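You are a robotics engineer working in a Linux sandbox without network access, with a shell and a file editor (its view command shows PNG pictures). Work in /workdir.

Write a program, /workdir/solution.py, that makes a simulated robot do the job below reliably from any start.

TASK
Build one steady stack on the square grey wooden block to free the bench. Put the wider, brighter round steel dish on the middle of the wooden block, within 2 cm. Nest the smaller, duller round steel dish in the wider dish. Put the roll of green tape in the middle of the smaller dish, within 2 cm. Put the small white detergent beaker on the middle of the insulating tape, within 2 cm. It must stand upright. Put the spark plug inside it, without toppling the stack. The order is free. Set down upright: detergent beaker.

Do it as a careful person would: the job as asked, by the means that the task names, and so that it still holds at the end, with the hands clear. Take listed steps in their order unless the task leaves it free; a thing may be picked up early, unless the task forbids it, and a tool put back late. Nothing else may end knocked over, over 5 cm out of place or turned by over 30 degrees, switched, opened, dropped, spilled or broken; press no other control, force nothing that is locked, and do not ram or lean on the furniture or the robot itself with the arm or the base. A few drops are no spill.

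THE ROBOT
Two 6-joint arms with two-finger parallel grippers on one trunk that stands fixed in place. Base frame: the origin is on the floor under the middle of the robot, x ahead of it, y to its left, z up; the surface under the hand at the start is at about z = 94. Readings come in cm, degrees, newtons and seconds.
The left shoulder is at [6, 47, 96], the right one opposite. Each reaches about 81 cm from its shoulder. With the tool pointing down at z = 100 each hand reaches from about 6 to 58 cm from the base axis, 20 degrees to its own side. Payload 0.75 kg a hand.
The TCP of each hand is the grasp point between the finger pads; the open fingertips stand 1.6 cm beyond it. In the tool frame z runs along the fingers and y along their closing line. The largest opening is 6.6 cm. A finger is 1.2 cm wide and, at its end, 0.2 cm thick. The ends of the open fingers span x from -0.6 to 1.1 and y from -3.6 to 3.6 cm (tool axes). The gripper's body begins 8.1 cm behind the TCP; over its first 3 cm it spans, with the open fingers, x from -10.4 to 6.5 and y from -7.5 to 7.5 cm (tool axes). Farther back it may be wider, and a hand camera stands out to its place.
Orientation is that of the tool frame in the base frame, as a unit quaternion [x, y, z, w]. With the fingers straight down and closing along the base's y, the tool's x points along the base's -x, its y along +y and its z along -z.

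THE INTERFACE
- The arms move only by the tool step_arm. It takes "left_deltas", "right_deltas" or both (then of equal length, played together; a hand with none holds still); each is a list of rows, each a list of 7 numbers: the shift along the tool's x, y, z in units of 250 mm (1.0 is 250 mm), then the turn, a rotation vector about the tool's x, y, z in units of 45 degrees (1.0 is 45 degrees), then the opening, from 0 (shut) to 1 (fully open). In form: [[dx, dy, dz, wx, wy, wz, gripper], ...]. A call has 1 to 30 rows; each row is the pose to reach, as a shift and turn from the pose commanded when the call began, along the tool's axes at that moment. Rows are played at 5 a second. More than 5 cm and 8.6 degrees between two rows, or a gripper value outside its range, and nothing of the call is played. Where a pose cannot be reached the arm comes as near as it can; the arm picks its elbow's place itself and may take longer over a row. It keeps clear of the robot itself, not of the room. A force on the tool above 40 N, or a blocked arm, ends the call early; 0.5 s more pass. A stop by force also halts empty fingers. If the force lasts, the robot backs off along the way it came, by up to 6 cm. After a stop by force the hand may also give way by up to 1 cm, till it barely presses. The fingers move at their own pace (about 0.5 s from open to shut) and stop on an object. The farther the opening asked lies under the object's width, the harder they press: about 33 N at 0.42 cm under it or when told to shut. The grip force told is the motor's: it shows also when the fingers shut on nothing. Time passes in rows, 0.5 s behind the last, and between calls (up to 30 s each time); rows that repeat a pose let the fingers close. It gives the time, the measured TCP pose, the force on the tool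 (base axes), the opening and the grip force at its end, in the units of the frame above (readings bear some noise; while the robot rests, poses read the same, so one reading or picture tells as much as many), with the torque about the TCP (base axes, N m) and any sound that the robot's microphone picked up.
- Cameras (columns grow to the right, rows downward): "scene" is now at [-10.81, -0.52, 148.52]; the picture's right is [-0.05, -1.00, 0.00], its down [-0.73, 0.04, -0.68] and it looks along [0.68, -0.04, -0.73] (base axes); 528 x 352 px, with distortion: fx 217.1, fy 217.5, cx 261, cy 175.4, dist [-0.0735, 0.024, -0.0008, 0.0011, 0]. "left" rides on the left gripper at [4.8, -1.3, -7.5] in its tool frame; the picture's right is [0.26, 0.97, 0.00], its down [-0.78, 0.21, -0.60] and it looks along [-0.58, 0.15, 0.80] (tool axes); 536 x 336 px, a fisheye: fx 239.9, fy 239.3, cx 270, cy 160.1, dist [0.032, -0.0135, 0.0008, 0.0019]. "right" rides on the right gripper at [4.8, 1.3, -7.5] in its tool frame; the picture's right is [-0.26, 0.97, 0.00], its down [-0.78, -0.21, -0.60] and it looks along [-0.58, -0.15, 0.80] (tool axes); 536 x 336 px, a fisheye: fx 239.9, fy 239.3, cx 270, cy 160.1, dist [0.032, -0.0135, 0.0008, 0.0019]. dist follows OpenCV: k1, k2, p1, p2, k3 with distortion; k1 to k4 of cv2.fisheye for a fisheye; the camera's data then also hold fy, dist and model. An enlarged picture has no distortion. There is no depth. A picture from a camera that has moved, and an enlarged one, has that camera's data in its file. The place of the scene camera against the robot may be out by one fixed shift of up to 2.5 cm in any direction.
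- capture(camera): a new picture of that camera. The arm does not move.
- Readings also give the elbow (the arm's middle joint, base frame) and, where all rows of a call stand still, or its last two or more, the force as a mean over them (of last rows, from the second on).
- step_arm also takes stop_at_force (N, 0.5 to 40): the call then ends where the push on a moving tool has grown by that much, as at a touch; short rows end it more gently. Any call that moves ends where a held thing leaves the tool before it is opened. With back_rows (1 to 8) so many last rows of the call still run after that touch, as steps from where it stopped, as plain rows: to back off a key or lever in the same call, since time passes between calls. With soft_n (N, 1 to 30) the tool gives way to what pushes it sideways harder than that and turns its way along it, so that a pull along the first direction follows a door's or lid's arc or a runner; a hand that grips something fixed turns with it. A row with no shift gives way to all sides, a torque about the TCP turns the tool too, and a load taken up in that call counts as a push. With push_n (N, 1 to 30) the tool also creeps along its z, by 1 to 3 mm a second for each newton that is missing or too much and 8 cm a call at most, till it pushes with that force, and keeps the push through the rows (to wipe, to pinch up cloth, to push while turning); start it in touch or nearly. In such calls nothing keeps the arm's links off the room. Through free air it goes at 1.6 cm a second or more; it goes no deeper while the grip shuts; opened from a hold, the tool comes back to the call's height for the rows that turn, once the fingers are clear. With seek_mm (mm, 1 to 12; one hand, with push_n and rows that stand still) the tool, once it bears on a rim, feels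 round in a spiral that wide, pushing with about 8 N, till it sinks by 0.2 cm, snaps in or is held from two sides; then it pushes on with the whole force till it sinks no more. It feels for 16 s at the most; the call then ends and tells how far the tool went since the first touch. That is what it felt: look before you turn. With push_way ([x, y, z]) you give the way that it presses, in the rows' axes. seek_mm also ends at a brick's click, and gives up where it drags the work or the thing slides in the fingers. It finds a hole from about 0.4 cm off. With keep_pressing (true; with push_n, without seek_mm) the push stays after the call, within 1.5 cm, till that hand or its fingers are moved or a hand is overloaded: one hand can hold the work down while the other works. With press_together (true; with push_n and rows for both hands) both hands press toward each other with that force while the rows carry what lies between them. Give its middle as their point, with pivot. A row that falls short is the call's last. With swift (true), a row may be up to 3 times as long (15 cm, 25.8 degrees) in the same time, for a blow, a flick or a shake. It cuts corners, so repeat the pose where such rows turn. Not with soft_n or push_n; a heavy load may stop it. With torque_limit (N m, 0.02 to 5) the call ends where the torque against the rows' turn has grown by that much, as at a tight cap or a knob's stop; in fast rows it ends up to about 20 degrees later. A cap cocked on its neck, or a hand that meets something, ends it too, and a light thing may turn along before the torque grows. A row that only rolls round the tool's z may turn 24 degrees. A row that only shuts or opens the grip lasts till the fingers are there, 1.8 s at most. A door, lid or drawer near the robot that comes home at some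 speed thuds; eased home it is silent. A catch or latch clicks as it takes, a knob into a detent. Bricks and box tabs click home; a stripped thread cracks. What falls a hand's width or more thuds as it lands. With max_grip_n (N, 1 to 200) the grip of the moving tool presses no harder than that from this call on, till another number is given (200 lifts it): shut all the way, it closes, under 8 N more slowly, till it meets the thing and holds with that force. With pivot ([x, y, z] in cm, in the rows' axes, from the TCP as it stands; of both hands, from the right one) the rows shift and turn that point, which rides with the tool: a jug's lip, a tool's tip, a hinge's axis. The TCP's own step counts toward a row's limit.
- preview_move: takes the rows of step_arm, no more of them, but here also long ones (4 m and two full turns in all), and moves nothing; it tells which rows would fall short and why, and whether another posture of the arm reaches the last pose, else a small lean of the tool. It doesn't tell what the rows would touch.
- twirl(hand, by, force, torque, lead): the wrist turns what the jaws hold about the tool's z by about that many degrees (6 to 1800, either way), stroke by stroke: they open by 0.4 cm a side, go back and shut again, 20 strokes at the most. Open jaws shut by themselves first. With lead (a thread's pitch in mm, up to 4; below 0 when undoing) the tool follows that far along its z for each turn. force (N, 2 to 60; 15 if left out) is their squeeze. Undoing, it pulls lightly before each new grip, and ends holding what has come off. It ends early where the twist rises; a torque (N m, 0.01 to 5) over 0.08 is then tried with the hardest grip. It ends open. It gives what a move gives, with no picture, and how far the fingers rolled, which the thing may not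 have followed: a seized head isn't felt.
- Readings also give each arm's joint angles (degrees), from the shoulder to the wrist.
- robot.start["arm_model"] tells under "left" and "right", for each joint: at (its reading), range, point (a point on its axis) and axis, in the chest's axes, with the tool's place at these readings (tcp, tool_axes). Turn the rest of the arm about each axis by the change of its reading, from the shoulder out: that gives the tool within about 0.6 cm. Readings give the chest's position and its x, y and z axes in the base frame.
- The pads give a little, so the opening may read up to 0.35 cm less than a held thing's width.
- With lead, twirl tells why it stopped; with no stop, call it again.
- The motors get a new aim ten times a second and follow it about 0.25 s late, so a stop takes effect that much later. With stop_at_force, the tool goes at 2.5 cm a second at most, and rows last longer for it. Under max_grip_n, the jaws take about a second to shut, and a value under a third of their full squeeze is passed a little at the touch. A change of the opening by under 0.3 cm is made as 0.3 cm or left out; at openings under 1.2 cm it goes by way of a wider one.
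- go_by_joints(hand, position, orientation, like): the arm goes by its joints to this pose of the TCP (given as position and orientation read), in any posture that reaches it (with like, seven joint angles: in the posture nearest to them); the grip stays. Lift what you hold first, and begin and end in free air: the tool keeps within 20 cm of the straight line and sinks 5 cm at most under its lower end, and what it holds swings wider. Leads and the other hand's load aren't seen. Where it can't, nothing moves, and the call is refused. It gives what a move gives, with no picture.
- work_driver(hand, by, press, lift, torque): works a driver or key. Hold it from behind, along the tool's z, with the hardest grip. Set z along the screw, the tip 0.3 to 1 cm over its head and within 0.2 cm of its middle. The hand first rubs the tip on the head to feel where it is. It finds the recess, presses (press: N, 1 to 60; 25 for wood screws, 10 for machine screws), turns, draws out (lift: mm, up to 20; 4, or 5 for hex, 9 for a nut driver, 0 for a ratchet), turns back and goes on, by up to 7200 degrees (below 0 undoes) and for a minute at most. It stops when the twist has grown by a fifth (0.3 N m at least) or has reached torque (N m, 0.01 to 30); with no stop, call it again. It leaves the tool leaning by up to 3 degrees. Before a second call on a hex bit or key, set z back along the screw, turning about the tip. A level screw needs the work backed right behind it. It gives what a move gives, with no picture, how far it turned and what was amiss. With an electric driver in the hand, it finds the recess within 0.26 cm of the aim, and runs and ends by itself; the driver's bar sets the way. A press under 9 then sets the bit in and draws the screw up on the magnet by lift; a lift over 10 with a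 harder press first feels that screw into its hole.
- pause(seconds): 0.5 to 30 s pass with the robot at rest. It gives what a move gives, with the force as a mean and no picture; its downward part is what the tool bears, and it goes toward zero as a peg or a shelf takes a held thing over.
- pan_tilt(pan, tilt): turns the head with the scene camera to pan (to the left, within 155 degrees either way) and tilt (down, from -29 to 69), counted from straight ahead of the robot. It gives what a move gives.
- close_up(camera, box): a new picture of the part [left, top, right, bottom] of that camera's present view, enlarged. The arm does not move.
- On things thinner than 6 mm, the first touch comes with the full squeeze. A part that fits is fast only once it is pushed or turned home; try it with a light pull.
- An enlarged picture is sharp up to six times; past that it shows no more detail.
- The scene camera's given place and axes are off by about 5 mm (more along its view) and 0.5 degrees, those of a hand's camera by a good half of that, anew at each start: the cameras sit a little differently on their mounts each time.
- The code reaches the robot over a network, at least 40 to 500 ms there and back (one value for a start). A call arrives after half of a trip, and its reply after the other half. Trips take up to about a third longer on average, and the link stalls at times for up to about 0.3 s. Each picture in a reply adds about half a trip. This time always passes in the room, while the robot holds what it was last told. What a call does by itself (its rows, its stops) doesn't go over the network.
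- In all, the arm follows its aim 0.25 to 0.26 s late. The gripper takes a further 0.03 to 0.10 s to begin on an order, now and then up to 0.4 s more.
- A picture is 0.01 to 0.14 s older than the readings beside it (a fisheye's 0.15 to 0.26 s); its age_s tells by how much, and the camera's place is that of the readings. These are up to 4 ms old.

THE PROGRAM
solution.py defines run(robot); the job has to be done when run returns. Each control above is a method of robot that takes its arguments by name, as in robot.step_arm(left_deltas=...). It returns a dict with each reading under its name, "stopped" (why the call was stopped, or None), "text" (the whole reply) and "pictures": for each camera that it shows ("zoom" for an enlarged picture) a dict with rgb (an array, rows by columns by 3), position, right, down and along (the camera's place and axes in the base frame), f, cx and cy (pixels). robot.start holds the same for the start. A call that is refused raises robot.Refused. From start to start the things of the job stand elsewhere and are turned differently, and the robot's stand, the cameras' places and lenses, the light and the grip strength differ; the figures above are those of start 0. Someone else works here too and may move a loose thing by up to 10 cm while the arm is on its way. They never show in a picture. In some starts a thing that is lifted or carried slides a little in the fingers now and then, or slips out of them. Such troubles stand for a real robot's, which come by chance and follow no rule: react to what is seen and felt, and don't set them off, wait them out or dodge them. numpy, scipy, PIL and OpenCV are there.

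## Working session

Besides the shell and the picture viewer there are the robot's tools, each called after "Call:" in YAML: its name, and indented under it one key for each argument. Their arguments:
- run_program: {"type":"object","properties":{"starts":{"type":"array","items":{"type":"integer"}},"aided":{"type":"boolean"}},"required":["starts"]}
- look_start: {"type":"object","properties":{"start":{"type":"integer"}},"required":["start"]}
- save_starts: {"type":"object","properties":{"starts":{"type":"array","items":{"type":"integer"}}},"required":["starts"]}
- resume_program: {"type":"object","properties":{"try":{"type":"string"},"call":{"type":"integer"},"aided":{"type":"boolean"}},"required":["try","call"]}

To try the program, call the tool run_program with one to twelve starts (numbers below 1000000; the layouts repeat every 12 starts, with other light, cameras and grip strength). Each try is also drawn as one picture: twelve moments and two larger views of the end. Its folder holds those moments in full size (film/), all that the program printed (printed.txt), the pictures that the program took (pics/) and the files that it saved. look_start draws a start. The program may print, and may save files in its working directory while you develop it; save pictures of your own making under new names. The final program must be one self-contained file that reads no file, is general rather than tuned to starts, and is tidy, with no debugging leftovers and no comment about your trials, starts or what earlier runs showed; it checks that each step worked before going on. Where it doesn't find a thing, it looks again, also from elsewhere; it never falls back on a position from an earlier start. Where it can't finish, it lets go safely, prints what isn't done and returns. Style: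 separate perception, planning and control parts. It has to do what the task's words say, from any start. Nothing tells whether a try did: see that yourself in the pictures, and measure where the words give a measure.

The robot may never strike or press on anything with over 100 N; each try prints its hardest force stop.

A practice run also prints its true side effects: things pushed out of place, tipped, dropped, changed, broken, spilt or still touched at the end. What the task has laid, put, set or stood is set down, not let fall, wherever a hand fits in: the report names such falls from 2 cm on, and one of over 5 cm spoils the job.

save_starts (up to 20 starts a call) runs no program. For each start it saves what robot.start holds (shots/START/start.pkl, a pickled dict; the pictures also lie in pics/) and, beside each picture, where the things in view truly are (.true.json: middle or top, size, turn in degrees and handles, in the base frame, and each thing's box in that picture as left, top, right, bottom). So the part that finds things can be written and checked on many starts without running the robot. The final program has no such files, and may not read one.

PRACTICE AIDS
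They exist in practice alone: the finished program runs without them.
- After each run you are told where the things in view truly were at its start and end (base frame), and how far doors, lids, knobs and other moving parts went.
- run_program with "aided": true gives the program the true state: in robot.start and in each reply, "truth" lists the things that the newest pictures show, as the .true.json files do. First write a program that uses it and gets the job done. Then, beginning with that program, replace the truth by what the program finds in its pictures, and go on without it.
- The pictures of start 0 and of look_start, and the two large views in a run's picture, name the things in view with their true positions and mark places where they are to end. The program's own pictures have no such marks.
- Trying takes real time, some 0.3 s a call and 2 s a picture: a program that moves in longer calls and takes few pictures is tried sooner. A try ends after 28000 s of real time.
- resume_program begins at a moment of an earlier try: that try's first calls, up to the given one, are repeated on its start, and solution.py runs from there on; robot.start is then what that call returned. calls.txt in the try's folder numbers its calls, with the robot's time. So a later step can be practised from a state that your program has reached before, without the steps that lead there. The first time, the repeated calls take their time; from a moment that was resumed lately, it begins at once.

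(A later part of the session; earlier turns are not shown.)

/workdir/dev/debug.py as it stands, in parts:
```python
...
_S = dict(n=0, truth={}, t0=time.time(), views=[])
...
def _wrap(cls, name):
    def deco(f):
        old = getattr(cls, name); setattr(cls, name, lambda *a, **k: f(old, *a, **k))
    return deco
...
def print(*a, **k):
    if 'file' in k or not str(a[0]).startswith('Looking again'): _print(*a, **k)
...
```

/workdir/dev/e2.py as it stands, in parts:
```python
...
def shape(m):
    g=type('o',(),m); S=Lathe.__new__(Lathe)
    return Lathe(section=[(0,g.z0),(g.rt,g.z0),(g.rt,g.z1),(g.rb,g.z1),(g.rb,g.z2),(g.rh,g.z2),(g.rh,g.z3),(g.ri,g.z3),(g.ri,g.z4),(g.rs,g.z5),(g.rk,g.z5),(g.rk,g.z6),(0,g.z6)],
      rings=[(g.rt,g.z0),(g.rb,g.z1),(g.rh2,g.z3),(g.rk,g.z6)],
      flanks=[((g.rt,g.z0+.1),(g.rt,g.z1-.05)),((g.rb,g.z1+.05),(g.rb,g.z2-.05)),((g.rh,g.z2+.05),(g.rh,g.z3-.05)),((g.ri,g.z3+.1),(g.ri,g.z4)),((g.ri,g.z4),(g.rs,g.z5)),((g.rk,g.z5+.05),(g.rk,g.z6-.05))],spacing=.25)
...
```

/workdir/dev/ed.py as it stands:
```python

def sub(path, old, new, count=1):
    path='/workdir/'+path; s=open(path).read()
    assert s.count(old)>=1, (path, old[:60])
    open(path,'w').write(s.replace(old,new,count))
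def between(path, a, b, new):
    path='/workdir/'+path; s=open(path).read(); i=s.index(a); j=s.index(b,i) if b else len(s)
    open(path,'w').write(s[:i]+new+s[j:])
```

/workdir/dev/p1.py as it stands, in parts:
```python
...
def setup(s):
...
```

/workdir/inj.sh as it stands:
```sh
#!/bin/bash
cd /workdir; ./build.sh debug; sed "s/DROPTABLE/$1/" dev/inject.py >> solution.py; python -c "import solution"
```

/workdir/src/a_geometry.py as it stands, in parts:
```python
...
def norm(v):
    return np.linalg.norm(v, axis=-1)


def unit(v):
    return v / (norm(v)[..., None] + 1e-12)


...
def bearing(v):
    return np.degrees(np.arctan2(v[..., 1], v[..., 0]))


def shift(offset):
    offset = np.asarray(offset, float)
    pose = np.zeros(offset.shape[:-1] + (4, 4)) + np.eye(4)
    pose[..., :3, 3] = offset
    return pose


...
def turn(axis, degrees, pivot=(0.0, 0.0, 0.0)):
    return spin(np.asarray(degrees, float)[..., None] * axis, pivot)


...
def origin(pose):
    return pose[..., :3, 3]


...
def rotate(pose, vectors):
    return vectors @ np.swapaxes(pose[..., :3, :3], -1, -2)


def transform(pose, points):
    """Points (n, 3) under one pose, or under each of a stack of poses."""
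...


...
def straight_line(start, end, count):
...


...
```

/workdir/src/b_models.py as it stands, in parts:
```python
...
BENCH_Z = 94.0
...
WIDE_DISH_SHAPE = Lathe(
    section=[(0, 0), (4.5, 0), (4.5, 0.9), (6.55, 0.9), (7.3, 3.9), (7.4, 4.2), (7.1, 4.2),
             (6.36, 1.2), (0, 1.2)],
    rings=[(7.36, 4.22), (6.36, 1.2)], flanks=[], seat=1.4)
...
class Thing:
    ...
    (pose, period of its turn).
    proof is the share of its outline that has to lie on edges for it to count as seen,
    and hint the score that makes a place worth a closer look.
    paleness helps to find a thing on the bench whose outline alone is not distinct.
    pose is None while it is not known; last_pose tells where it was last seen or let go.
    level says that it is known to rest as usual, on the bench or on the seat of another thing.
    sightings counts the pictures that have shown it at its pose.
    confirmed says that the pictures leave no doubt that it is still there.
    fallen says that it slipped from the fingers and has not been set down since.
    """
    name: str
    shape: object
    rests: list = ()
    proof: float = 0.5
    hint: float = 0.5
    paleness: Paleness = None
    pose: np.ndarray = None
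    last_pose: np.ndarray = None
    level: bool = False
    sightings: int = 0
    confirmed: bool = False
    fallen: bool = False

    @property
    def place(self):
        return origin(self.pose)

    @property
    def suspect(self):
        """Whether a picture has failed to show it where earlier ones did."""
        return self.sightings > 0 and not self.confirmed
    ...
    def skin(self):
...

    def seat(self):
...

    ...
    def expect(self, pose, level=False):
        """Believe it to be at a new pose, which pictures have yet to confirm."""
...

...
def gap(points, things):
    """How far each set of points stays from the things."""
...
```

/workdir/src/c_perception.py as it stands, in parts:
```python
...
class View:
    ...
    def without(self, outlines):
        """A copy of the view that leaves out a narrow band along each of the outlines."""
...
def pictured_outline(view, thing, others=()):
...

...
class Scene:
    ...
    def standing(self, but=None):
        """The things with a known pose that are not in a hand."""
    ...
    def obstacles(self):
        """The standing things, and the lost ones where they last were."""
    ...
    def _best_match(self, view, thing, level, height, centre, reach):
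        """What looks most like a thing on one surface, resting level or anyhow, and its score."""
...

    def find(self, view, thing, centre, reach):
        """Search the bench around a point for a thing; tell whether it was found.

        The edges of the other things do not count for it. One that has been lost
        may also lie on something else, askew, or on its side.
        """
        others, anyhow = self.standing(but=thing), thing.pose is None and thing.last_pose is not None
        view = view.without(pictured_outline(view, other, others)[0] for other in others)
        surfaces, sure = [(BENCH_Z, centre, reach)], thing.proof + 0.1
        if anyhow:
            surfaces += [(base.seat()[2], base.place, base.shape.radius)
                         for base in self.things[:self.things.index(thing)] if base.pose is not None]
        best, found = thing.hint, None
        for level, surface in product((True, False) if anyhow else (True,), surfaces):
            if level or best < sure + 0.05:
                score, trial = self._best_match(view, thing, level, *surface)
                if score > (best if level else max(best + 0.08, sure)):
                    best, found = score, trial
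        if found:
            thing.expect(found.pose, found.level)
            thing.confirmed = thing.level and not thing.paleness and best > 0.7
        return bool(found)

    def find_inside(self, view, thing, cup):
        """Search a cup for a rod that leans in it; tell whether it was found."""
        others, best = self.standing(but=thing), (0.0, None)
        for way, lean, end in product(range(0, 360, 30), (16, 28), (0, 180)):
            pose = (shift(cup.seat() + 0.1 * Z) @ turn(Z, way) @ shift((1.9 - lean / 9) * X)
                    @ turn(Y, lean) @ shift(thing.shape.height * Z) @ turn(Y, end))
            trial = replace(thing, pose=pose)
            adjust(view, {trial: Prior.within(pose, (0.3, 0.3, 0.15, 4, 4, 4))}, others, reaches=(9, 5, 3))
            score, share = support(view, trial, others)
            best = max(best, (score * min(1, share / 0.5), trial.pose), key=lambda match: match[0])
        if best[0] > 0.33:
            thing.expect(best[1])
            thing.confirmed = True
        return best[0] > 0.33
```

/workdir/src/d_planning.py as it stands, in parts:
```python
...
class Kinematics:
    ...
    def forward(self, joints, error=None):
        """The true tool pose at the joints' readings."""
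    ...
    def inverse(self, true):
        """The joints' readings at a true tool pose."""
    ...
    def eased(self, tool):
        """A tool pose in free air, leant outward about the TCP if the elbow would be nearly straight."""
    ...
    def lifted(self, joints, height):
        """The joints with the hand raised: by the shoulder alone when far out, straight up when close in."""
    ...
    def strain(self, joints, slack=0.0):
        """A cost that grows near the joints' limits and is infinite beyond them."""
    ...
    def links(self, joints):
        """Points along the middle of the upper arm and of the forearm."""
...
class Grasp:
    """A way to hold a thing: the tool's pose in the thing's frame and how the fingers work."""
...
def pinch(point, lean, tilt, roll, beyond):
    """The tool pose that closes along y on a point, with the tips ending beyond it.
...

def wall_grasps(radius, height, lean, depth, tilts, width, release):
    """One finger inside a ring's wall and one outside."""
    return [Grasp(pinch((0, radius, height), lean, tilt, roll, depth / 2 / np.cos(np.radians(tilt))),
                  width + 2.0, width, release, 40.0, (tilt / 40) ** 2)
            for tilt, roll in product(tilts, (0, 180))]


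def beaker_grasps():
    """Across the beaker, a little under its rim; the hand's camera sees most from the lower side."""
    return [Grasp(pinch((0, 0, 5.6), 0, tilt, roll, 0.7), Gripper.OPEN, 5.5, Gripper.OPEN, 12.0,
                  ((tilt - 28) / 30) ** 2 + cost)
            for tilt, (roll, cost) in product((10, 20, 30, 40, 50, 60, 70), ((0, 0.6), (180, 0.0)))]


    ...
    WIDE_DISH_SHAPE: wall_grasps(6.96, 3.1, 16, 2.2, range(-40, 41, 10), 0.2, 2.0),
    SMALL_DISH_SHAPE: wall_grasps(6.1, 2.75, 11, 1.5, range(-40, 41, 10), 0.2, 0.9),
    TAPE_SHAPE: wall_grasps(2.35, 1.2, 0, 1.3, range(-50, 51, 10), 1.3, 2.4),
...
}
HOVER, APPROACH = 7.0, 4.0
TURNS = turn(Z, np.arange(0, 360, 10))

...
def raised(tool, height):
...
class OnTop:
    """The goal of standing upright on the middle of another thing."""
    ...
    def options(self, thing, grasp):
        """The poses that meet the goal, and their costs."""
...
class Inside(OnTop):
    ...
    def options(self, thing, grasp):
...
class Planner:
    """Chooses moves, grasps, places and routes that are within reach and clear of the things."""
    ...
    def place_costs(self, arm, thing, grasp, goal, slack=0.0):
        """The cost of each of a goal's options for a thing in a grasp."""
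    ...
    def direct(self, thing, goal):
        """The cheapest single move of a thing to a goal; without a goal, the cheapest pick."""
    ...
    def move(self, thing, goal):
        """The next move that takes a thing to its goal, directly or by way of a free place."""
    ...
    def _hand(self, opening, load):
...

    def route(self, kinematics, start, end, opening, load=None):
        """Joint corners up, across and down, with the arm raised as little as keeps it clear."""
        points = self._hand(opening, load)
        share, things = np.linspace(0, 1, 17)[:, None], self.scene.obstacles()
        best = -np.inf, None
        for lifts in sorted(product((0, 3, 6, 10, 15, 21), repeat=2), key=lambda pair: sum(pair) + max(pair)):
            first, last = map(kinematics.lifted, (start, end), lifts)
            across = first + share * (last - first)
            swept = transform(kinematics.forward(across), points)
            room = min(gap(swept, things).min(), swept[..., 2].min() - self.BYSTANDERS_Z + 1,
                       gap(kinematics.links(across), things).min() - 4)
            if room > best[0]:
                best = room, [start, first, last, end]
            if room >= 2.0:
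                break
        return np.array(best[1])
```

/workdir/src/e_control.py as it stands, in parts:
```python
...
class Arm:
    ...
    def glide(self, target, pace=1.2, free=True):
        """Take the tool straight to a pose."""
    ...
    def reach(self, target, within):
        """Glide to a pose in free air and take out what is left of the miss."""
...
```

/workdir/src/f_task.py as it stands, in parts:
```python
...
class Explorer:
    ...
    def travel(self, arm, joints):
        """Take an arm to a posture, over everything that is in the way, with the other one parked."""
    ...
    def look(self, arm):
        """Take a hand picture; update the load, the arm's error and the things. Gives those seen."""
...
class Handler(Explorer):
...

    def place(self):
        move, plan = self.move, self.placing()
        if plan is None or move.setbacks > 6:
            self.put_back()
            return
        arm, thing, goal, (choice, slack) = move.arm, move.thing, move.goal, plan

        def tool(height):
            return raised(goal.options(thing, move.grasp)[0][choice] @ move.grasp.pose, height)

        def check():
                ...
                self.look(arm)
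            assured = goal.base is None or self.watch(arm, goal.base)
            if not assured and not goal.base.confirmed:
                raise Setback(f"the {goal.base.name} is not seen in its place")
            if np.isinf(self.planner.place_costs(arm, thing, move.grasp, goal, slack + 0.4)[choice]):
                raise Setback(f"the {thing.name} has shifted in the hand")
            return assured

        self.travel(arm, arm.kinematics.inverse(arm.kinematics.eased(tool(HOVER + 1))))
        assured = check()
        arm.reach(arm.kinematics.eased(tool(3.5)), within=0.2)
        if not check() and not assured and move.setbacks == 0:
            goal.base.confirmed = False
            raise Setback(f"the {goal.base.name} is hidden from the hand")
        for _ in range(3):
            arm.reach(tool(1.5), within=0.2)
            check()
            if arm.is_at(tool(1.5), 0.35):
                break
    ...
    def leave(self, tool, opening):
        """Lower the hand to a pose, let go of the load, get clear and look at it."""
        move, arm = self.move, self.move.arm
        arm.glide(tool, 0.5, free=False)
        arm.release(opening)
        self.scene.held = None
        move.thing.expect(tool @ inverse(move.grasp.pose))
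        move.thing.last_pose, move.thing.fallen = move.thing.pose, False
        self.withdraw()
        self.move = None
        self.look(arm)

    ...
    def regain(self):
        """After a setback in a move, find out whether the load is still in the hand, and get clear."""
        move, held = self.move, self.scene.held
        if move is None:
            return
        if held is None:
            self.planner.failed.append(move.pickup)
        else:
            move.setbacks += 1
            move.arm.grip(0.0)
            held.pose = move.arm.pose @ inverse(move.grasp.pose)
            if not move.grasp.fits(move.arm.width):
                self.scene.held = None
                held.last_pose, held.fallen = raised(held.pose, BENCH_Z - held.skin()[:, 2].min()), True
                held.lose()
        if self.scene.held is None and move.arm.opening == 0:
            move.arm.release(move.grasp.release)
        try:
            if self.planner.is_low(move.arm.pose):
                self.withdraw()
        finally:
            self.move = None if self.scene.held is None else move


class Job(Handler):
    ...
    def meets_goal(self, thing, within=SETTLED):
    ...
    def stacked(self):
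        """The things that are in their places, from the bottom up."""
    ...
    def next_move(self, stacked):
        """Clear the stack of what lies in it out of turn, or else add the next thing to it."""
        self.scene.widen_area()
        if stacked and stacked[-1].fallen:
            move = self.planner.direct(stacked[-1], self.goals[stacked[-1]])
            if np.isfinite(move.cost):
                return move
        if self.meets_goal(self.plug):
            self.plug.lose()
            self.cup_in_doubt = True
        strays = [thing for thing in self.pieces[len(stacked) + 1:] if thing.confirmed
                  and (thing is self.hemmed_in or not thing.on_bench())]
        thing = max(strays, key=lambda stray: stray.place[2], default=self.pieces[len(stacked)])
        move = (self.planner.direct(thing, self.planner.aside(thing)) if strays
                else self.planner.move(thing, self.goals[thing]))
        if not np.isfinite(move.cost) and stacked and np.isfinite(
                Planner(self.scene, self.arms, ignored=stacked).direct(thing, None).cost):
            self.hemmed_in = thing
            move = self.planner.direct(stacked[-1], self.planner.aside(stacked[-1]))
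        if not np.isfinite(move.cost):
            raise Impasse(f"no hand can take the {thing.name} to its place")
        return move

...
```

```bash
cd /workdir/dev && grep -A1 'c75 grip' ../runs/016_start137/log.txt | cut -c1-90; grep 'grip (0.0, 40' ../runs/016_start137/log.txt | cut -c1-50; cat > /tmp/e3.py <<'EOF'
import sys; sys.path.insert(0,'/workdir/dev')
from ed import *
A,B,C,D,E,F=['src/'+n+'.py' for n in 'a_geometry b_models c_perception d_planning e_control f_task'.split()]
sub(B,"    fallen: bool = False\n","")
sub(B,"    fallen says that it slipped from the fingers and has not been set down since.\n","")
sub(F,"        move.thing.last_pose, move.thing.fallen = move.thing.pose, False\n","        move.thing.last_pose = move.thing.pose\n")
sub(F,"held.last_pose, held.fallen = raised(held.pose, BENCH_Z - held.skin()[:, 2].min()), True","held.last_pose = raised(held.pose, BENCH_Z - held.skin()[:, 2].min())")
between(F,"        if stacked and stacked[-1].fallen:","        if self.meets_goal(self.plug):","")
between(C,"    def find(self, view, thing, centre, reach):","    def find_inside",'''    def find(self, view, thing, centre, reach):
        """Search the bench around a point for a thing; tell whether it was found.

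        The edges of the other things do not count for it. One that has been lost may also
        lie askew, on its side, or on another thing, which it may hide from view.
        """
        others, anyhow = self.standing(but=thing), thing.pose is None and thing.last_pose is not None
        view = view.without(pictured_outline(view, other, others)[0] for other in others)
        surfaces, sure = {None: (BENCH_Z, centre, reach)}, thing.proof + 0.1
        for base in self.things[:self.things.index(thing)] if anyhow else []:
            pose = base.pose if base.confirmed else base.last_pose
            if pose is not None:
                surfaces[base] = origin(pose)[2] + base.shape.seat, origin(pose), base.shape.radius
        best, found, carrier = thing.hint, None, None
        for level, base in product((True, False) if anyhow else (True,), surfaces):
            if level or best < sure + 0.05:
                score, trial = self._best_match(view, thing, level, *surfaces[base])
                if score > (best if level else max(best + 0.08, sure)):
                    best, found, carrier = score, trial, base
        if found:
            thing.expect(found.pose, found.level)
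            thing.confirmed = thing.level and not thing.paleness and best > 0.7
        if carrier and not carrier.sightings and not carrier.confirmed and best > sure:
            carrier.expect(carrier.last_pose)
        return bool(found)

''')
# grasps
between(D,"def wall_grasps(","def beaker_grasps",'''def wall_grasps(radius, height, lean, depth, tilts, width, release, plays=(2.0,)):
    """One finger inside a ring's wall and one outside; plays tell how much wider than the wall they open."""
    return [Grasp(pinch((0, radius, height), lean, tilt, roll, depth / 2 / np.cos(np.radians(tilt))),
                  width + play, width, release, 40.0, (tilt / 40) ** 2 + 0.4 * (2.0 - play))
            for tilt, roll, play in product(tilts, (0, 180), plays)]


''')
sub(D,"range(-40, 41, 10), 0.2, 0.9),","range(-40, 41, 10), 0.2, 0.9, (2.0, 0.9)),")
sub(D,"HOVER, APPROACH = 7.0, 4.0\n","HOVER, APPROACH, SKIM = 7.0, 4.0, 4.4\n")
between(D,"    def route(self",None,'''    def _room(self, kinematics, path, hand):
        """How far an arm and the points of its hand stay from everything along a joint path."""
        swept, things = transform(kinematics.forward(path), hand), self.scene.obstacles()
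        return min(gap(swept, things).min(), swept[..., 2].min() - self.BYSTANDERS_Z + 1,
                   gap(kinematics.links(path), things).min() - 4)

    def route(self, kinematics, start, end, opening, load=None):
        """Joint corners up, across and down, with the arm raised as little as keeps it clear."""
        hand, best = self._hand(opening, load), (-np.inf, None)
        for lifts in sorted(product((0, 3, 6, 10, 15, 21), repeat=2), key=lambda pair: sum(pair) + max(pair)):
            first, last = map(kinematics.lifted, (start, end), lifts)
            room = self._room(kinematics, np.linspace(first, last, 17), hand)
            if room > best[0]:
                best = room, [start, first, last, end]
            if room >= 2.0:
                break
        return np.array(best[1])

    def lead_in(self, arm, tool, load):
        """The shift from a tool pose to where a level way in to it can begin, or None if there is no such way."""
        hand, (here, there) = self._hand(arm.width, load), (transform(pose, load) for pose in (arm.pose, tool))
        way = unit((here - there).mean(0) * (1, 1, 0)) * (np.ptp(there[:, 0]) / 2 + WIDE_DISH_SHAPE.radius + 2)
        best = np.inf, None
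        for angle in range(-90, 91, 30):
            lead = shift(rotate(turn(Z, angle), way))
            path = arm.kinematics.inverse(straight_line(lead @ tool, tool, 17))
            cost = arm.kinematics.strain(path).max() + (angle / 90) ** 2
            if cost < best[0] and self._room(arm.kinematics, path, hand) > 1.0:
                best = cost, lead
        return best[1]

''')
sub(F,'''        self.travel(arm, arm.kinematics.inverse(arm.kinematics.eased(tool(HOVER + 1))))
        assured = check()
''','''        self.carry(tool)
        assured = check()
''')
sub(F,'''    def place(self):
''','''    def carry(self, tool):
        """Bring the load over its place: low and from the side if there is room, or else from above.

        tool gives the hand's pose for a height of the load over its place.
        """
        arm = self.move.arm
        lead = self.planner.lead_in(arm, tool(SKIM), self.load(arm))
        if lead is None:
            self.travel(arm, arm.kinematics.inverse(arm.kinematics.eased(tool(HOVER + 1))))
        else:
            self.travel(arm, arm.kinematics.inverse(lead @ tool(SKIM)))
            self.look(arm)
            arm.reach(lead @ tool(SKIM), within=0.35)
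            arm.glide(tool(SKIM), 1.5)

    def place(self):
''')
EOF
python /tmp/e3.py; cat > p3.py <<'EOF'
from p1 import *
for s in map(int,sys.argv[1:]):
    sc,arms=setup(s); P=Planner(sc,arms)
    for base,t in zip(sc.things,sc.things[1:5]):
        goal=OnTop(base); m=P.direct(t,goal); a,g=m.arm,m.grasp; k=a.kinematics
        c=P.place_costs(a,t,g,goal); pose=goal.options(t,g)[0][c.argmin()]
        q=k.lifted(k.inverse(t.pose@g.pose),4); a.pose=k.forward(q); a.width=g.width; sc.held=t
        load=transform(inverse(g.pose),t.shape.skin); tool=raised(pose@g.pose,SKIM); t0=time.time()
        lead=P.lead_in(a,tool,load)
        if lead is None: print(s,t.name,'NONE',np.round(k.inverse(tool)))
        else:
            r=P.route(k,q,k.inverse(lead@tool),g.width,load); pts=transform(k.forward(np.linspace(r[1],r[2],17)),load)
            d=norm((pts.mean(1)-base.seat())[:,:2]); path=k.inverse(straight_line(lead@tool,tool,17))
            print(s,t.name[:5],'open%.1f'%g.opening,'ang %.0f'%((bearing(origin(lead))-bearing(t.place-base.place)+180)%360-180),'strain %.1f'%k.strain(path).max(),'room %.1f'%P._room(k,path,P._hand(g.width,load)),'nearest %.0f'%d.min(),'z %.1f-%.1f'%(pts[...,2].min(),pts[...,2].min(1).max()))
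        t.pose=pose; sc.held=None
EOF
python p3.py 0 1 2 3 4 5 6 7 8 9 10 11 | paste - - | cut -c1-170
```

```text
  c75 grip (0.0, 40.0) w0.74 f33.3 moved [-0.04  0.06  0.08] F[ 0. -2. -4.] 
  c76 t173 l to [ 33.2    4.65 106.95] miss [ 0.17 -0.28 -1.83] 2.3 F[ 10. -17.   1.] w0.6
  c21 grip (0.0, 40.0) w0.26 f33.4 moved [ 0.03 -0
  c42 grip (0.0, 40.0) w0.21 f32.7 moved [ 0.   -0
  c55 grip (0.0, 40.0) w0.21 f33.1 moved [ 0.03  0
  c75 grip (0.0, 40.0) w0.74 f33.3 moved [-0.04  0
0 wide  open2.2 ang -1 strain 0.0 room 2.9 nearest 17 z 103.1-106.3	0 small open2.2 ang 0 strain 0.5 room 1.6 nearest 15 z 103.0-107.2
0 tape open3.3 ang -30 strain 0.2 room 1.3 nearest 12 z 103.5-105.2	0 beake open6.6 ang -1 strain 0.0 room 3.2 nearest 12 z 103.4-107.1
1 wide  open2.2 ang -30 strain 0.0 room 2.9 nearest 17 z 103.8-105.9	1 small open2.2 ang 0 strain 0.0 room 1.6 nearest 16 z 104.3-104.8
1 tape open3.3 ang 60 strain 0.1 room 1.3 nearest 11 z 103.7-110.9	1 beake open6.6 ang -0 strain 0.1 room 3.2 nearest 12 z 103.4-107.1
2 wide  open2.2 ang 0 strain 0.0 room 2.9 nearest 17 z 103.4-104.0	2 small open2.2 ang 90 strain 0.0 room 1.6 nearest 12 z 104.0-109.0
2 tape open3.3 ang -0 strain 0.0 room 1.3 nearest 12 z 102.9-105.2	2 beake open6.6 ang -1 strain 0.0 room 3.2 nearest 12 z 103.0-109.9
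3 wide  open2.2 ang -0 strain 0.0 room 2.9 nearest 17 z 103.4-104.2	3 small open2.2 ang 0 strain 0.0 room 1.6 nearest 16 z 104.8-105.3
3 tape open3.3 ang 0 strain 0.0 room 1.3 nearest 12 z 103.8-105.2	3 beake open6.6 ang 30 strain 0.1 room 3.2 nearest 12 z 103.6-107.1
4 wide  open2.2 ang -0 strain 0.1 room 2.9 nearest 17 z 103.4-104.4	4 small open2.2 ang 0 strain 0.0 room 1.6 nearest 16 z 103.7-104.8
4 tape open3.3 ang 0 strain 0.1 room 1.3 nearest 12 z 103.6-105.2	4 beake open6.6 ang 60 strain 0.0 room 3.2 nearest 12 z 103.4-107.1
5 wide  open2.2 ang -60 strain 0.0 room 2.9 nearest 16 z 102.8-104.5	5 small open2.2 ang 0 strain 0.0 room 1.6 nearest 16 z 104.4-104.8
5 tape open3.3 ang 30 strain 0.0 room 1.3 nearest 13 z 103.7-105.2	5 beake open6.6 ang 0 strain 0.1 room 3.2 nearest 12 z 103.6-107.1
6 wide  open2.2 ang -0 strain 0.0 room 2.9 nearest 17 z 103.4-104.5	6 small open2.2 ang 0 strain 0.0 room 1.6 nearest 16 z 103.1-104.8
6 tape open3.3 ang 0 strain 0.0 room 1.3 nearest 13 z 102.9-105.2	6 beake open6.6 ang 60 strain 0.0 room 3.2 nearest 12 z 103.4-107.1
7 wide  open2.2 ang -30 strain 0.0 room 2.9 nearest 16 z 103.2-107.5	7 small open2.2 ang -30 strain 0.3 room 1.6 nearest 16 z 104.2-104.8
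7 tape open3.3 ang 0 strain 0.0 room 1.3 nearest 12 z 102.7-105.2	7 beake open6.6 ang -0 strain 0.0 room 3.2 nearest 12 z 103.2-109.9
8 wide  open2.2 ang -60 strain 0.0 room 2.9 nearest 17 z 102.8-104.5	8 small open2.2 ang 0 strain 0.0 room 1.6 nearest 16 z 104.2-104.8
8 tape open3.3 ang 30 strain 0.0 room 1.3 nearest 13 z 103.7-105.2	8 beake open6.6 ang 60 strain 0.1 room 3.2 nearest 12 z 103.4-107.1
9 wide  open2.2 ang -0 strain 0.0 room 2.9 nearest 17 z 103.4-104.4	9 small open2.2 ang 0 strain 0.0 room 1.6 nearest 16 z 104.8-105.7
9 tape open3.3 ang 30 strain 0.1 room 1.3 nearest 11 z 103.7-107.9	9 beake open6.6 ang 0 strain 0.0 room 3.2 nearest 12 z 103.5-107.1
10 wide  open2.2 ang -0 strain 0.0 room 2.8 nearest 16 z 104.1-106.0	10 small open2.2 ang 0 strain 0.0 room 1.6 nearest 16 z 103.3-104.8
10 tape open3.3 ang 0 strain 0.0 room 1.3 nearest 12 z 103.3-105.2	10 beake open6.6 ang -0 strain 0.0 room 3.2 nearest 12 z 103.5-107.1
11 wide  open2.2 ang -30 strain 0.0 room 2.9 nearest 17 z 103.2-104.0	11 small open2.2 ang 0 strain 0.0 room 1.6 nearest 16 z 104.8-105.3
11 tape open3.3 ang 60 strain 0.0 room 1.3 nearest 11 z 103.3-107.9	11 beake open6.6 ang -30 strain 0.0 room 3.2 nearest 12 z 103.5-107.1
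```

```bash
cd /workdir && sed -i 's/HOVER, APPROACH, SKIM = 7.0, 4.0, 4.4/HOVER, APPROACH, SKIM = 7.0, 4.0, 4.5/' src/d_planning.py && cat >> dev/inject.py <<'EOF'
@_wrap(Arm,'glide')
def _(old, self, target, pace=1.2, **k):
    if pace==1.5: _S['phase']='skim'
    try: return old(self, target, pace, **k)
    finally: _S['phase']=None
EOF
./inj.sh "{6:[(1,'skim',0.75)],4:[(3,'skim',0.9)],5:[(2,'skim',0.9)],9:[(4,'skim',0.9)],1:[(1,'skim',0.55)],3:[(2,'skim',0.6)],8:[(3,'skim',0.55)]}"
```

```text
2109 solution.py
```

Call:
run_program:
  starts: [144,145,146,147,148,149,150,152,153,154,155,175]
  aided: true

```text
start 144: the program ran to its end; ended at 583 s after 285 calls; force stops 0; side effects: none; picture: runs/018_start144/film.png
truly, at the start (base frame, cm): steel parts dish middle [31.8, -31.6, 96.1], turned -92.0 degrees; wood offcut middle [30.5, -10.7, 96.5], turned -29.0 degrees; oil dish middle [32.4, 22.2, 95.7], turned 130.0 degrees; insulating tape middle [48.5, -2.8, 94.9], turned -160.0 degrees; beaker of detergent middle [46.7, -12.6, 97.8], turned 141.0 degrees; spark plug middle [39.3, 8.2, 95.2], turned 154.0 degrees; oiling brush middle [51.9, -31.5, 94.7], turned 90.0 degrees; empty clutch basket middle [59.0, -51.5, 96.6], turned -90.0 degrees; cork-lined clutch plate middle [58.0, -64.0, 94.2], turned -60.0 degrees; steel wash tray middle [62.5, -30.5, 97.7], turned -90.0 degrees
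truly, at the end (base frame, cm): steel parts dish middle [30.2, -10.4, 101.1], turned 15.0 degrees; wood offcut middle [30.5, -10.7, 96.5], turned -29.0 degrees; oil dish middle [29.8, -10.2, 102.1], turned 141.0 degrees; insulating tape middle [29.9, -10.1, 101.7], turned -147.0 degrees; beaker of detergent middle [29.9, -10.2, 106.5], turned 153.0 degrees; spark plug middle [30.3, -10.5, 106.7], turned -55.0 degrees; oiling brush middle [51.9, -31.5, 94.7], turned 90.0 degrees; empty clutch basket middle [59.0, -51.5, 96.6], turned -90.0 degrees; cork-lined clutch plate middle [58.0, -64.0, 94.2], turned -60.0 degrees; steel wash tray middle [62.5, -30.5, 97.7], turned -90.0 degrees
The stack is complete.
real 1199 s, 96 looks; #42 the spark plug has shifted in the hand; #55 the spark plug has shifted in the hand; #79 the left arm stopped early: stopped in row 4 (left hand): the held thi; #79 lost spark plug; #86 the left arm stopped early: stopped in row 6 (left hand): the held thi; #86 lost spark plug

start 145: the program ran to its end; ended at 370 s after 186 calls; force stops 0; side effects: none; picture: runs/018_start145/film.png
truly, at the start (base frame, cm): steel parts dish middle [40.1, -12.3, 96.1], turned -167.0 degrees; wood offcut middle [37.8, 21.5, 96.5], turned -174.0 degrees; oil dish middle [42.6, 38.5, 95.7], turned 113.0 degrees; insulating tape middle [50.1, 17.0, 94.9], turned -9.0 degrees; beaker of detergent middle [47.4, 6.7, 97.8], turned 86.0 degrees; spark plug middle [54.0, 34.2, 95.2], turned -90.0 degrees; plastic water pitcher middle [42.5, -71.5, 103.3], turned 0.0 degrees; cork-lined clutch plate middle [63.0, -39.0, 94.2], turned -60.0 degrees; cork-lined clutch plate middle [64.0, -50.5, 94.2], turned -78.0 degrees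; empty clutch basket middle [64.0, -26.5, 96.6], turned -90.0 degrees
truly, at the end (base frame, cm): steel parts dish middle [37.5, 21.8, 101.1], turned -67.0 degrees; wood offcut middle [37.7, 21.8, 96.5], turned -175.0 degrees; oil dish middle [37.5, 21.7, 102.1], turned 79.0 degrees; insulating tape middle [37.4, 21.5, 101.7], turned -1.0 degrees; beaker of detergent middle [37.4, 21.5, 106.5], turned 86.0 degrees; spark plug middle [38.0, 21.6, 106.7], turned -2.0 degrees; plastic water pitcher middle [42.5, -71.5, 103.3], turned 0.0 degrees; cork-lined clutch plate middle [63.0, -39.0, 94.2], turned -60.0 degrees; cork-lined clutch plate middle [64.0, -50.5, 94.2], turned -78.0 degrees; empty clutch basket middle [64.0, -26.5, 96.6], turned -90.0 degrees
The stack is complete.
real 801 s, 58 looks; #3 lost spark plug; #4 lost spark plug; #6 lost spark plug; #13 dropped (1, 'skim', 0.55); #13 lost wide dish; #13 beaker of moved 1.3; #48 spark plu moved 10.1; #49 the spark plug has moved

start 146: the program ran to its end; ended at 249 s after 147 calls; force stops 0; side effects: none; picture: runs/018_start146/film.png
truly, at the start (base frame, cm): steel parts dish middle [35.8, -49.8, 96.1], turned 42.0 degrees; wood offcut middle [31.6, -19.0, 96.5], turned 37.0 degrees; oil dish middle [39.5, 4.2, 95.7], turned 150.0 degrees; insulating tape middle [45.3, -22.5, 94.9], turned 96.0 degrees; beaker of detergent middle [45.9, -30.8, 97.8], turned -94.0 degrees; spark plug middle [46.5, -10.9, 95.2], turned 104.0 degrees; oiling brush middle [51.9, -51.5, 94.7], turned 90.0 degrees
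truly, at the end (base frame, cm): steel parts dish middle [31.4, -19.2, 101.1], turned 121.0 degrees; wood offcut middle [31.6, -19.0, 96.5], turned 37.0 degrees; oil dish middle [31.5, -19.2, 102.1], turned 143.0 degrees; insulating tape middle [31.6, -19.0, 101.7], turned 114.0 degrees; beaker of detergent middle [31.7, -19.1, 106.5], turned -69.0 degrees; spark plug middle [32.1, -19.3, 106.6], turned -4.0 degrees; oiling brush middle [51.9, -51.5, 94.7], turned 90.0 degrees; steel wash tray middle [62.5, -50.5, 97.7], turned -90.0 degrees; empty clutch basket middle [59.0, -71.5, 96.6], turned -90.0 degrees
The stack is complete.
real 589 s, 49 looks

start 147: the program ran to its end; ended at 263 s after 160 calls; force stops 0; side effects: none; picture: runs/018_start147/film.png
truly, at the start (base frame, cm): steel parts dish middle [42.9, -12.0, 96.1], turned -17.0 degrees; wood offcut middle [40.3, 12.6, 96.5], turned -10.0 degrees; oil dish middle [48.4, 38.9, 95.7], turned -157.0 degrees; insulating tape middle [54.1, 24.5, 94.9], turned -108.0 degrees; beaker of detergent middle [54.5, 13.7, 97.8], turned 98.0 degrees; spark plug middle [59.0, 34.2, 95.2], turned -90.0 degrees; plastic water pitcher middle [47.5, -71.5, 103.3], turned 0.0 degrees; cork-lined clutch plate middle [68.0, -39.0, 94.2], turned -60.0 degrees; cork-lined clutch plate middle [69.0, -50.5, 94.2], turned -78.0 degrees
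truly, at the end (base frame, cm): steel parts dish middle [40.5, 13.0, 101.1], turned -5.0 degrees; wood offcut middle [40.3, 12.6, 96.5], turned -10.0 degrees; oil dish middle [40.4, 13.0, 102.1], turned 108.0 degrees; insulating tape middle [40.4, 12.9, 101.7], turned -106.0 degrees; beaker of detergent middle [40.6, 13.2, 106.5], turned 106.0 degrees; spark plug middle [41.0, 13.3, 106.7], turned 4.0 degrees; plastic water pitcher middle [47.5, -71.5, 103.3], turned 0.0 degrees; cork-lined clutch plate middle [68.0, -39.0, 94.2], turned -60.0 degrees; cork-lined clutch plate middle [69.0, -50.5, 94.2], turned -78.0 degrees
The stack is complete.
real 636 s, 50 looks; #3 lost spark plug; #16 dropped (2, 'skim', 0.6); #16 lost small dish

start 148: the program ran to its end; ended at 282 s after 151 calls; force stops 0; side effects: tape was dropped, not set down; insulating tape was let fall 5 cm into its place; picture: runs/018_start148/film.png
truly, at the start (base frame, cm): steel parts dish middle [38.2, -9.8, 96.1], turned 135.0 degrees; wood offcut middle [36.2, 11.9, 96.5], turned 13.0 degrees; oil dish middle [36.7, 33.1, 95.7], turned 98.0 degrees; insulating tape middle [49.8, 19.9, 94.9], turned 130.0 degrees; beaker of detergent middle [50.7, 7.9, 97.8], turned -122.0 degrees; spark plug middle [50.0, 30.2, 95.2], turned 93.0 degrees; plastic water pitcher middle [42.5, -76.5, 103.3], turned 0.0 degrees; cork-lined clutch plate middle [63.0, -44.0, 94.2], turned -60.0 degrees; cork-lined clutch plate middle [64.0, -55.5, 94.2], turned -78.0 degrees; empty clutch basket middle [64.0, -31.5, 96.6], turned -90.0 degrees
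truly, at the end (base frame, cm): steel parts dish middle [36.0, 12.1, 101.1], turned 147.0 degrees; wood offcut middle [36.2, 11.9, 96.5], turned 13.0 degrees; oil dish middle [36.0, 12.2, 102.1], turned 8.0 degrees; insulating tape middle [36.3, 12.3, 101.7], turned 174.0 degrees; beaker of detergent middle [36.3, 12.2, 106.5], turned -30.0 degrees; spark plug middle [36.8, 12.0, 106.7], turned -5.0 degrees; plastic water pitcher middle [42.5, -76.5, 103.3], turned 0.0 degrees; cork-lined clutch plate middle [63.0, -44.0, 94.2], turned -60.0 degrees; cork-lined clutch plate middle [64.0, -55.5, 94.2], turned -78.0 degrees; empty clutch basket middle [64.0, -31.5, 96.6], turned -90.0 degrees
The stack is complete.
real 641 s, 46 looks; #14 the left arm stopped early: stopped in row 6 (left hand): the held thi; #14 lost small dish; #16 oil dish moved 7.5; #17 the small dish has moved; #29 dropped (3, 'skim', 0.9); #29 lost tape

start 149: the program ran to its end; ended at 249 s after 121 calls; force stops 0; side effects: none; picture: runs/018_start149/film.png
truly, at the start (base frame, cm): steel parts dish middle [39.0, -5.9, 96.1], turned 104.0 degrees; wood offcut middle [34.5, 13.3, 96.5], turned -95.0 degrees; oil dish middle [41.5, 33.3, 95.7], turned 106.0 degrees; insulating tape middle [49.6, 19.7, 94.9], turned 26.0 degrees; beaker of detergent middle [51.8, 9.4, 97.8], turned -57.0 degrees; spark plug middle [54.5, 36.7, 95.2], turned 177.0 degrees; plastic water pitcher middle [42.5, -76.5, 103.3], turned 0.0 degrees; cork-lined clutch plate middle [63.0, -44.0, 94.2], turned -60.0 degrees; cork-lined clutch plate middle [64.0, -55.5, 94.2], turned -78.0 degrees; empty clutch basket middle [64.0, -31.5, 96.6], turned -90.0 degrees
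truly, at the end (base frame, cm): steel parts dish middle [34.5, 13.3, 101.1], turned 115.0 degrees; wood offcut middle [34.5, 13.3, 96.5], turned -95.0 degrees; oil dish middle [34.7, 13.6, 102.1], turned 79.0 degrees; insulating tape middle [34.7, 13.6, 101.7], turned 8.0 degrees; beaker of detergent middle [35.1, 13.6, 106.5], turned -54.0 degrees; spark plug middle [35.3, 13.9, 106.6], turned 11.0 degrees; plastic water pitcher middle [42.5, -76.5, 103.3], turned 0.0 degrees; cork-lined clutch plate middle [63.0, -44.0, 94.2], turned -60.0 degrees; cork-lined clutch plate middle [64.0, -55.5, 94.2], turned -78.0 degrees; empty clutch basket middle [64.0, -31.5, 96.6], turned -90.0 degrees
The stack is complete.
real 521 s, 41 looks; #16 dropped (2, 'skim', 0.9); #16 lost small dish

start 150: the program ran to its end; ended at 329 s after 163 calls; force stops 0; side effects: none; picture: runs/018_start150/film.png
truly, at the start (base frame, cm): steel parts dish middle [37.6, -6.8, 96.1], turned -171.0 degrees; wood offcut middle [34.7, 23.9, 96.5], turned -175.0 degrees; oil dish middle [38.6, 50.9, 95.7], turned -119.0 degrees; insulating tape middle [44.0, 36.8, 94.9], turned 119.0 degrees; beaker of detergent middle [49.5, 18.6, 97.8], turned 151.0 degrees; spark plug middle [54.9, 47.8, 95.2], turned 54.0 degrees; plastic water pitcher middle [42.5, -66.5, 103.3], turned 0.0 degrees; cork-lined clutch plate middle [64.0, -45.5, 94.2], turned -78.0 degrees; cork-lined clutch plate middle [63.0, -34.0, 94.2], turned -60.0 degrees; vice jaw middle [30.0, -88.0, 101.0], slid to 0.0 (shut 0.0, open 8.0); vice screw bar middle [22.5, -88.0, 98.6], turned to 0.0 degrees (shut 0.0, open 200.0)
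truly, at the end (base frame, cm): steel parts dish middle [34.6, 23.7, 101.1], turned -155.0 degrees; wood offcut middle [34.8, 23.9, 96.5], turned -175.0 degrees; oil dish middle [34.4, 23.8, 102.1], turned -158.0 degrees; insulating tape middle [34.2, 23.8, 101.7], turned 89.0 degrees; beaker of detergent middle [33.9, 24.1, 106.5], turned 134.0 degrees; spark plug middle [34.5, 23.7, 106.7], turned 28.0 degrees; plastic water pitcher middle [42.5, -66.5, 103.3], turned 0.0 degrees; cork-lined clutch plate middle [64.0, -45.5, 94.2], turned -78.0 degrees; cork-lined clutch plate middle [63.0, -34.0, 94.2], turned -60.0 degrees; parts scale tare button middle [59.9, -69.5, 95.9], slid to -0.0 (shut 0.0, open 0.2); vice jaw middle [30.0, -88.0, 101.0], slid to 0.0 (shut 0.0, open 8.0); vice screw bar middle [22.5, -88.0, 98.6], turned to 0.0 degrees (shut 0.0, open 200.0)
truly, parts that move: vice jaw slides from 0 (shut) to 80 (open) mm: 0 at the start, 0 to 0 on the way, 0 at the end; vice screw bar turns from 0 (shut) to 200 (open) degrees: 0 at the start, 0 to 0 on the way, 0 at the end; parts scale tare button slides from 0 (shut) to 2 (open) mm: -0 at the start, -0 to -0 on the way, -0 at the end
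The stack is complete.
real 716 s, 51 looks; #8 dropped (1, 'skim', 0.75); #8 lost wide dish

start 152: the program ran to its end; ended at 315 s after 171 calls; force stops 0; side effects: none; picture: runs/018_start152/film.png
truly, at the start (base frame, cm): steel parts dish middle [44.1, -6.1, 96.1], turned 173.0 degrees; wood offcut middle [35.1, 17.1, 96.5], turned 111.0 degrees; oil dish middle [35.9, 40.1, 95.7], turned -66.0 degrees; insulating tape middle [50.7, 22.3, 94.9], turned 36.0 degrees; beaker of detergent middle [53.7, 11.6, 97.8], turned -139.0 degrees; spark plug middle [48.5, 34.9, 95.2], turned -73.0 degrees; plastic water pitcher middle [42.5, -71.5, 103.3], turned 0.0 degrees; cork-lined clutch plate middle [63.0, -39.0, 94.2], turned -60.0 degrees; cork-lined clutch plate middle [64.0, -50.5, 94.2], turned -78.0 degrees; empty clutch basket middle [64.0, -26.5, 96.6], turned -90.0 degrees
truly, at the end (base frame, cm): steel parts dish middle [35.2, 17.3, 101.1], turned 67.0 degrees; wood offcut middle [35.1, 17.1, 96.5], turned 111.0 degrees; oil dish middle [35.0, 17.2, 102.1], turned -105.0 degrees; insulating tape middle [34.9, 17.4, 101.7], turned -9.0 degrees; beaker of detergent middle [35.2, 17.6, 106.5], turned -152.0 degrees; spark plug middle [35.9, 17.6, 106.7], turned 0.0 degrees; plastic water pitcher middle [42.5, -71.5, 103.3], turned 0.0 degrees; cork-lined clutch plate middle [63.0, -39.0, 94.2], turned -60.0 degrees; cork-lined clutch plate middle [64.0, -50.5, 94.2], turned -78.0 degrees; empty clutch basket middle [64.0, -26.5, 96.6], turned -90.0 degrees
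The stack is complete.
real 744 s, 57 looks; #8 the wooden block is not seen in its place; #26 dropped (3, 'skim', 0.55); #26 lost tape; #45 spark plu moved 5.3; #46 the spark plug has moved

start 153: the program ran to its end; ended at 238 s after 143 calls; force stops 0; side effects: none; picture: runs/018_start153/film.png
truly, at the start (base frame, cm): steel parts dish middle [31.6, -10.4, 96.1], turned 119.0 degrees; wood offcut middle [31.2, 14.2, 96.5], turned 100.0 degrees; oil dish middle [35.6, 39.9, 95.7], turned -26.0 degrees; insulating tape middle [47.0, 19.0, 94.9], turned -90.0 degrees; beaker of detergent middle [45.2, 10.8, 97.8], turned -26.0 degrees; spark plug middle [44.6, 28.6, 95.2], turned -170.0 degrees; plastic water pitcher middle [37.5, -76.5, 103.3], turned 0.0 degrees; cork-lined clutch plate middle [58.0, -44.0, 94.2], turned -60.0 degrees; cork-lined clutch plate middle [59.0, -55.5, 94.2], turned -78.0 degrees; empty clutch basket middle [59.0, -31.5, 96.6], turned -90.0 degrees
truly, at the end (base frame, cm): steel parts dish middle [31.4, 14.3, 101.1], turned 140.0 degrees; wood offcut middle [31.2, 14.2, 96.5], turned 100.0 degrees; oil dish middle [31.2, 14.1, 102.1], turned -66.0 degrees; insulating tape middle [31.3, 14.1, 101.7], turned -105.0 degrees; beaker of detergent middle [31.4, 14.2, 106.5], turned -12.0 degrees; spark plug middle [32.1, 14.3, 106.7], turned 1.0 degrees; plastic water pitcher middle [37.5, -76.5, 103.3], turned 0.0 degrees; cork-lined clutch plate middle [58.0, -44.0, 94.2], turned -60.0 degrees; cork-lined clutch plate middle [59.0, -55.5, 94.2], turned -78.0 degrees; empty clutch basket middle [59.0, -31.5, 96.6], turned -90.0 degrees
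The stack is complete.
real 542 s, 48 looks; #31 dropped (4, 'skim', 0.9); #31 lost beaker

start 154: the program ran to its end; ended at 222 s after 117 calls; force stops 0; side effects: none; picture: runs/018_start154/film.png
truly, at the start (base frame, cm): steel parts dish middle [43.5, -13.1, 96.1], turned -37.0 degrees; wood offcut middle [35.8, 29.0, 96.5], turned 35.0 degrees; oil dish middle [36.6, 47.7, 95.7], turned 20.0 degrees; insulating tape middle [52.5, 24.5, 94.9], turned -167.0 degrees; beaker of detergent middle [42.3, 3.7, 97.8], turned -140.0 degrees; spark plug middle [54.8, 32.3, 95.2], turned 33.0 degrees; plastic water pitcher middle [42.5, -71.5, 103.3], turned 0.0 degrees; cork-lined clutch plate middle [63.0, -39.0, 94.2], turned -60.0 degrees; cork-lined clutch plate middle [64.0, -50.5, 94.2], turned -78.0 degrees; empty clutch basket middle [64.0, -26.5, 96.6], turned -90.0 degrees
truly, at the end (base frame, cm): steel parts dish middle [35.8, 29.1, 101.1], turned 27.0 degrees; wood offcut middle [35.8, 29.0, 96.5], turned 35.0 degrees; oil dish middle [35.7, 29.2, 102.1], turned -25.0 degrees; insulating tape middle [35.8, 29.2, 101.7], turned 170.0 degrees; beaker of detergent middle [35.7, 29.4, 106.5], turned -144.0 degrees; spark plug middle [54.8, 32.3, 95.2], turned 33.0 degrees; plastic water pitcher middle [42.5, -71.5, 103.3], turned 0.0 degrees; cork-lined clutch plate middle [63.0, -39.0, 94.2], turned -60.0 degrees; cork-lined clutch plate middle [64.0, -50.5, 94.2], turned -78.0 degrees; hardwood board middle [73.5, 35.2, 94.6], turned -90.0 degrees
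Stopping: no hand can take the spark plug to its place.
Not in place: spark plug.
real 511 s, 39 looks; #6 lost spark plug

start 155: the program ran to its end; ended at 232 s after 140 calls; force stops 0; side effects: none; picture: runs/018_start155/film.png
truly, at the start (base frame, cm): steel parts dish middle [35.5, -1.3, 96.1], turned 95.0 degrees; wood offcut middle [39.3, 19.1, 96.5], turned -174.0 degrees; oil dish middle [45.2, 46.2, 95.7], turned -3.0 degrees; insulating tape middle [52.5, 14.8, 94.9], turned 9.0 degrees; beaker of detergent middle [48.2, 5.6, 97.8], turned 81.0 degrees; spark plug middle [43.5, 34.1, 95.2], turned -177.0 degrees; plastic water pitcher middle [42.5, -71.5, 103.3], turned 0.0 degrees; cork-lined clutch plate middle [63.0, -39.0, 94.2], turned -60.0 degrees; cork-lined clutch plate middle [64.0, -50.5, 94.2], turned -78.0 degrees; empty clutch basket middle [64.0, -26.5, 96.6], turned -90.0 degrees
truly, at the end (base frame, cm): steel parts dish middle [39.2, 19.3, 101.1], turned 102.0 degrees; wood offcut middle [39.3, 19.1, 96.5], turned -175.0 degrees; oil dish middle [39.2, 19.1, 102.1], turned -45.0 degrees; insulating tape middle [39.1, 19.0, 101.7], turned 18.0 degrees; beaker of detergent middle [39.1, 18.9, 106.5], turned 77.0 degrees; spark plug middle [39.4, 18.9, 106.6], turned 2.0 degrees; plastic water pitcher middle [42.5, -71.5, 103.3], turned 0.0 degrees; cork-lined clutch plate middle [63.0, -39.0, 94.2], turned -60.0 degrees; cork-lined clutch plate middle [64.0, -50.5, 94.2], turned -78.0 degrees; empty clutch basket middle [64.0, -26.5, 96.6], turned -90.0 degrees
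The stack is complete.
real 512 s, 45 looks

start 175: the program ran to its end; ended at 295 s after 158 calls; force stops 0; side effects: none; picture: runs/018_start175/film.png
truly, at the start (base frame, cm): steel parts dish middle [60.8, 39.2, 96.1], turned 129.0 degrees; wood offcut middle [28.3, 56.4, 96.5], turned -50.0 degrees; oil dish middle [16.1, 80.4, 95.7], turned -141.0 degrees; insulating tape middle [41.7, 65.8, 94.9], turned 61.0 degrees; beaker of detergent middle [49.5, 60.8, 97.8], turned -45.0 degrees; spark plug middle [35.0, 74.4, 95.2], turned -54.0 degrees
truly, at the end (base frame, cm): steel parts dish middle [28.1, 56.8, 101.1], turned 57.0 degrees; wood offcut middle [28.3, 56.4, 96.5], turned -50.0 degrees; oil dish middle [28.0, 57.0, 102.1], turned 34.0 degrees; insulating tape middle [27.9, 57.0, 101.7], turned 9.0 degrees; beaker of detergent middle [27.9, 57.1, 106.5], turned -36.0 degrees; spark plug middle [27.9, 57.8, 106.7], turned 79.0 degrees; oiling brush middle [66.0, 49.8, 94.7], turned 135.0 degrees
truly, parts that move: degreaser spray trigger turns from 0 (shut) to 20 (open) degrees: -0 at the start, -0 to -0 on the way, -0 at the end
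The stack is complete.
real 690 s, 54 looks; #4 lost spark plug; #6 lost spark plug; #7 lost spark plug; #9 lost spark plug; #10 lost spark plug; #13 steel par moved 5.9; #14 the wide dish has moved
```

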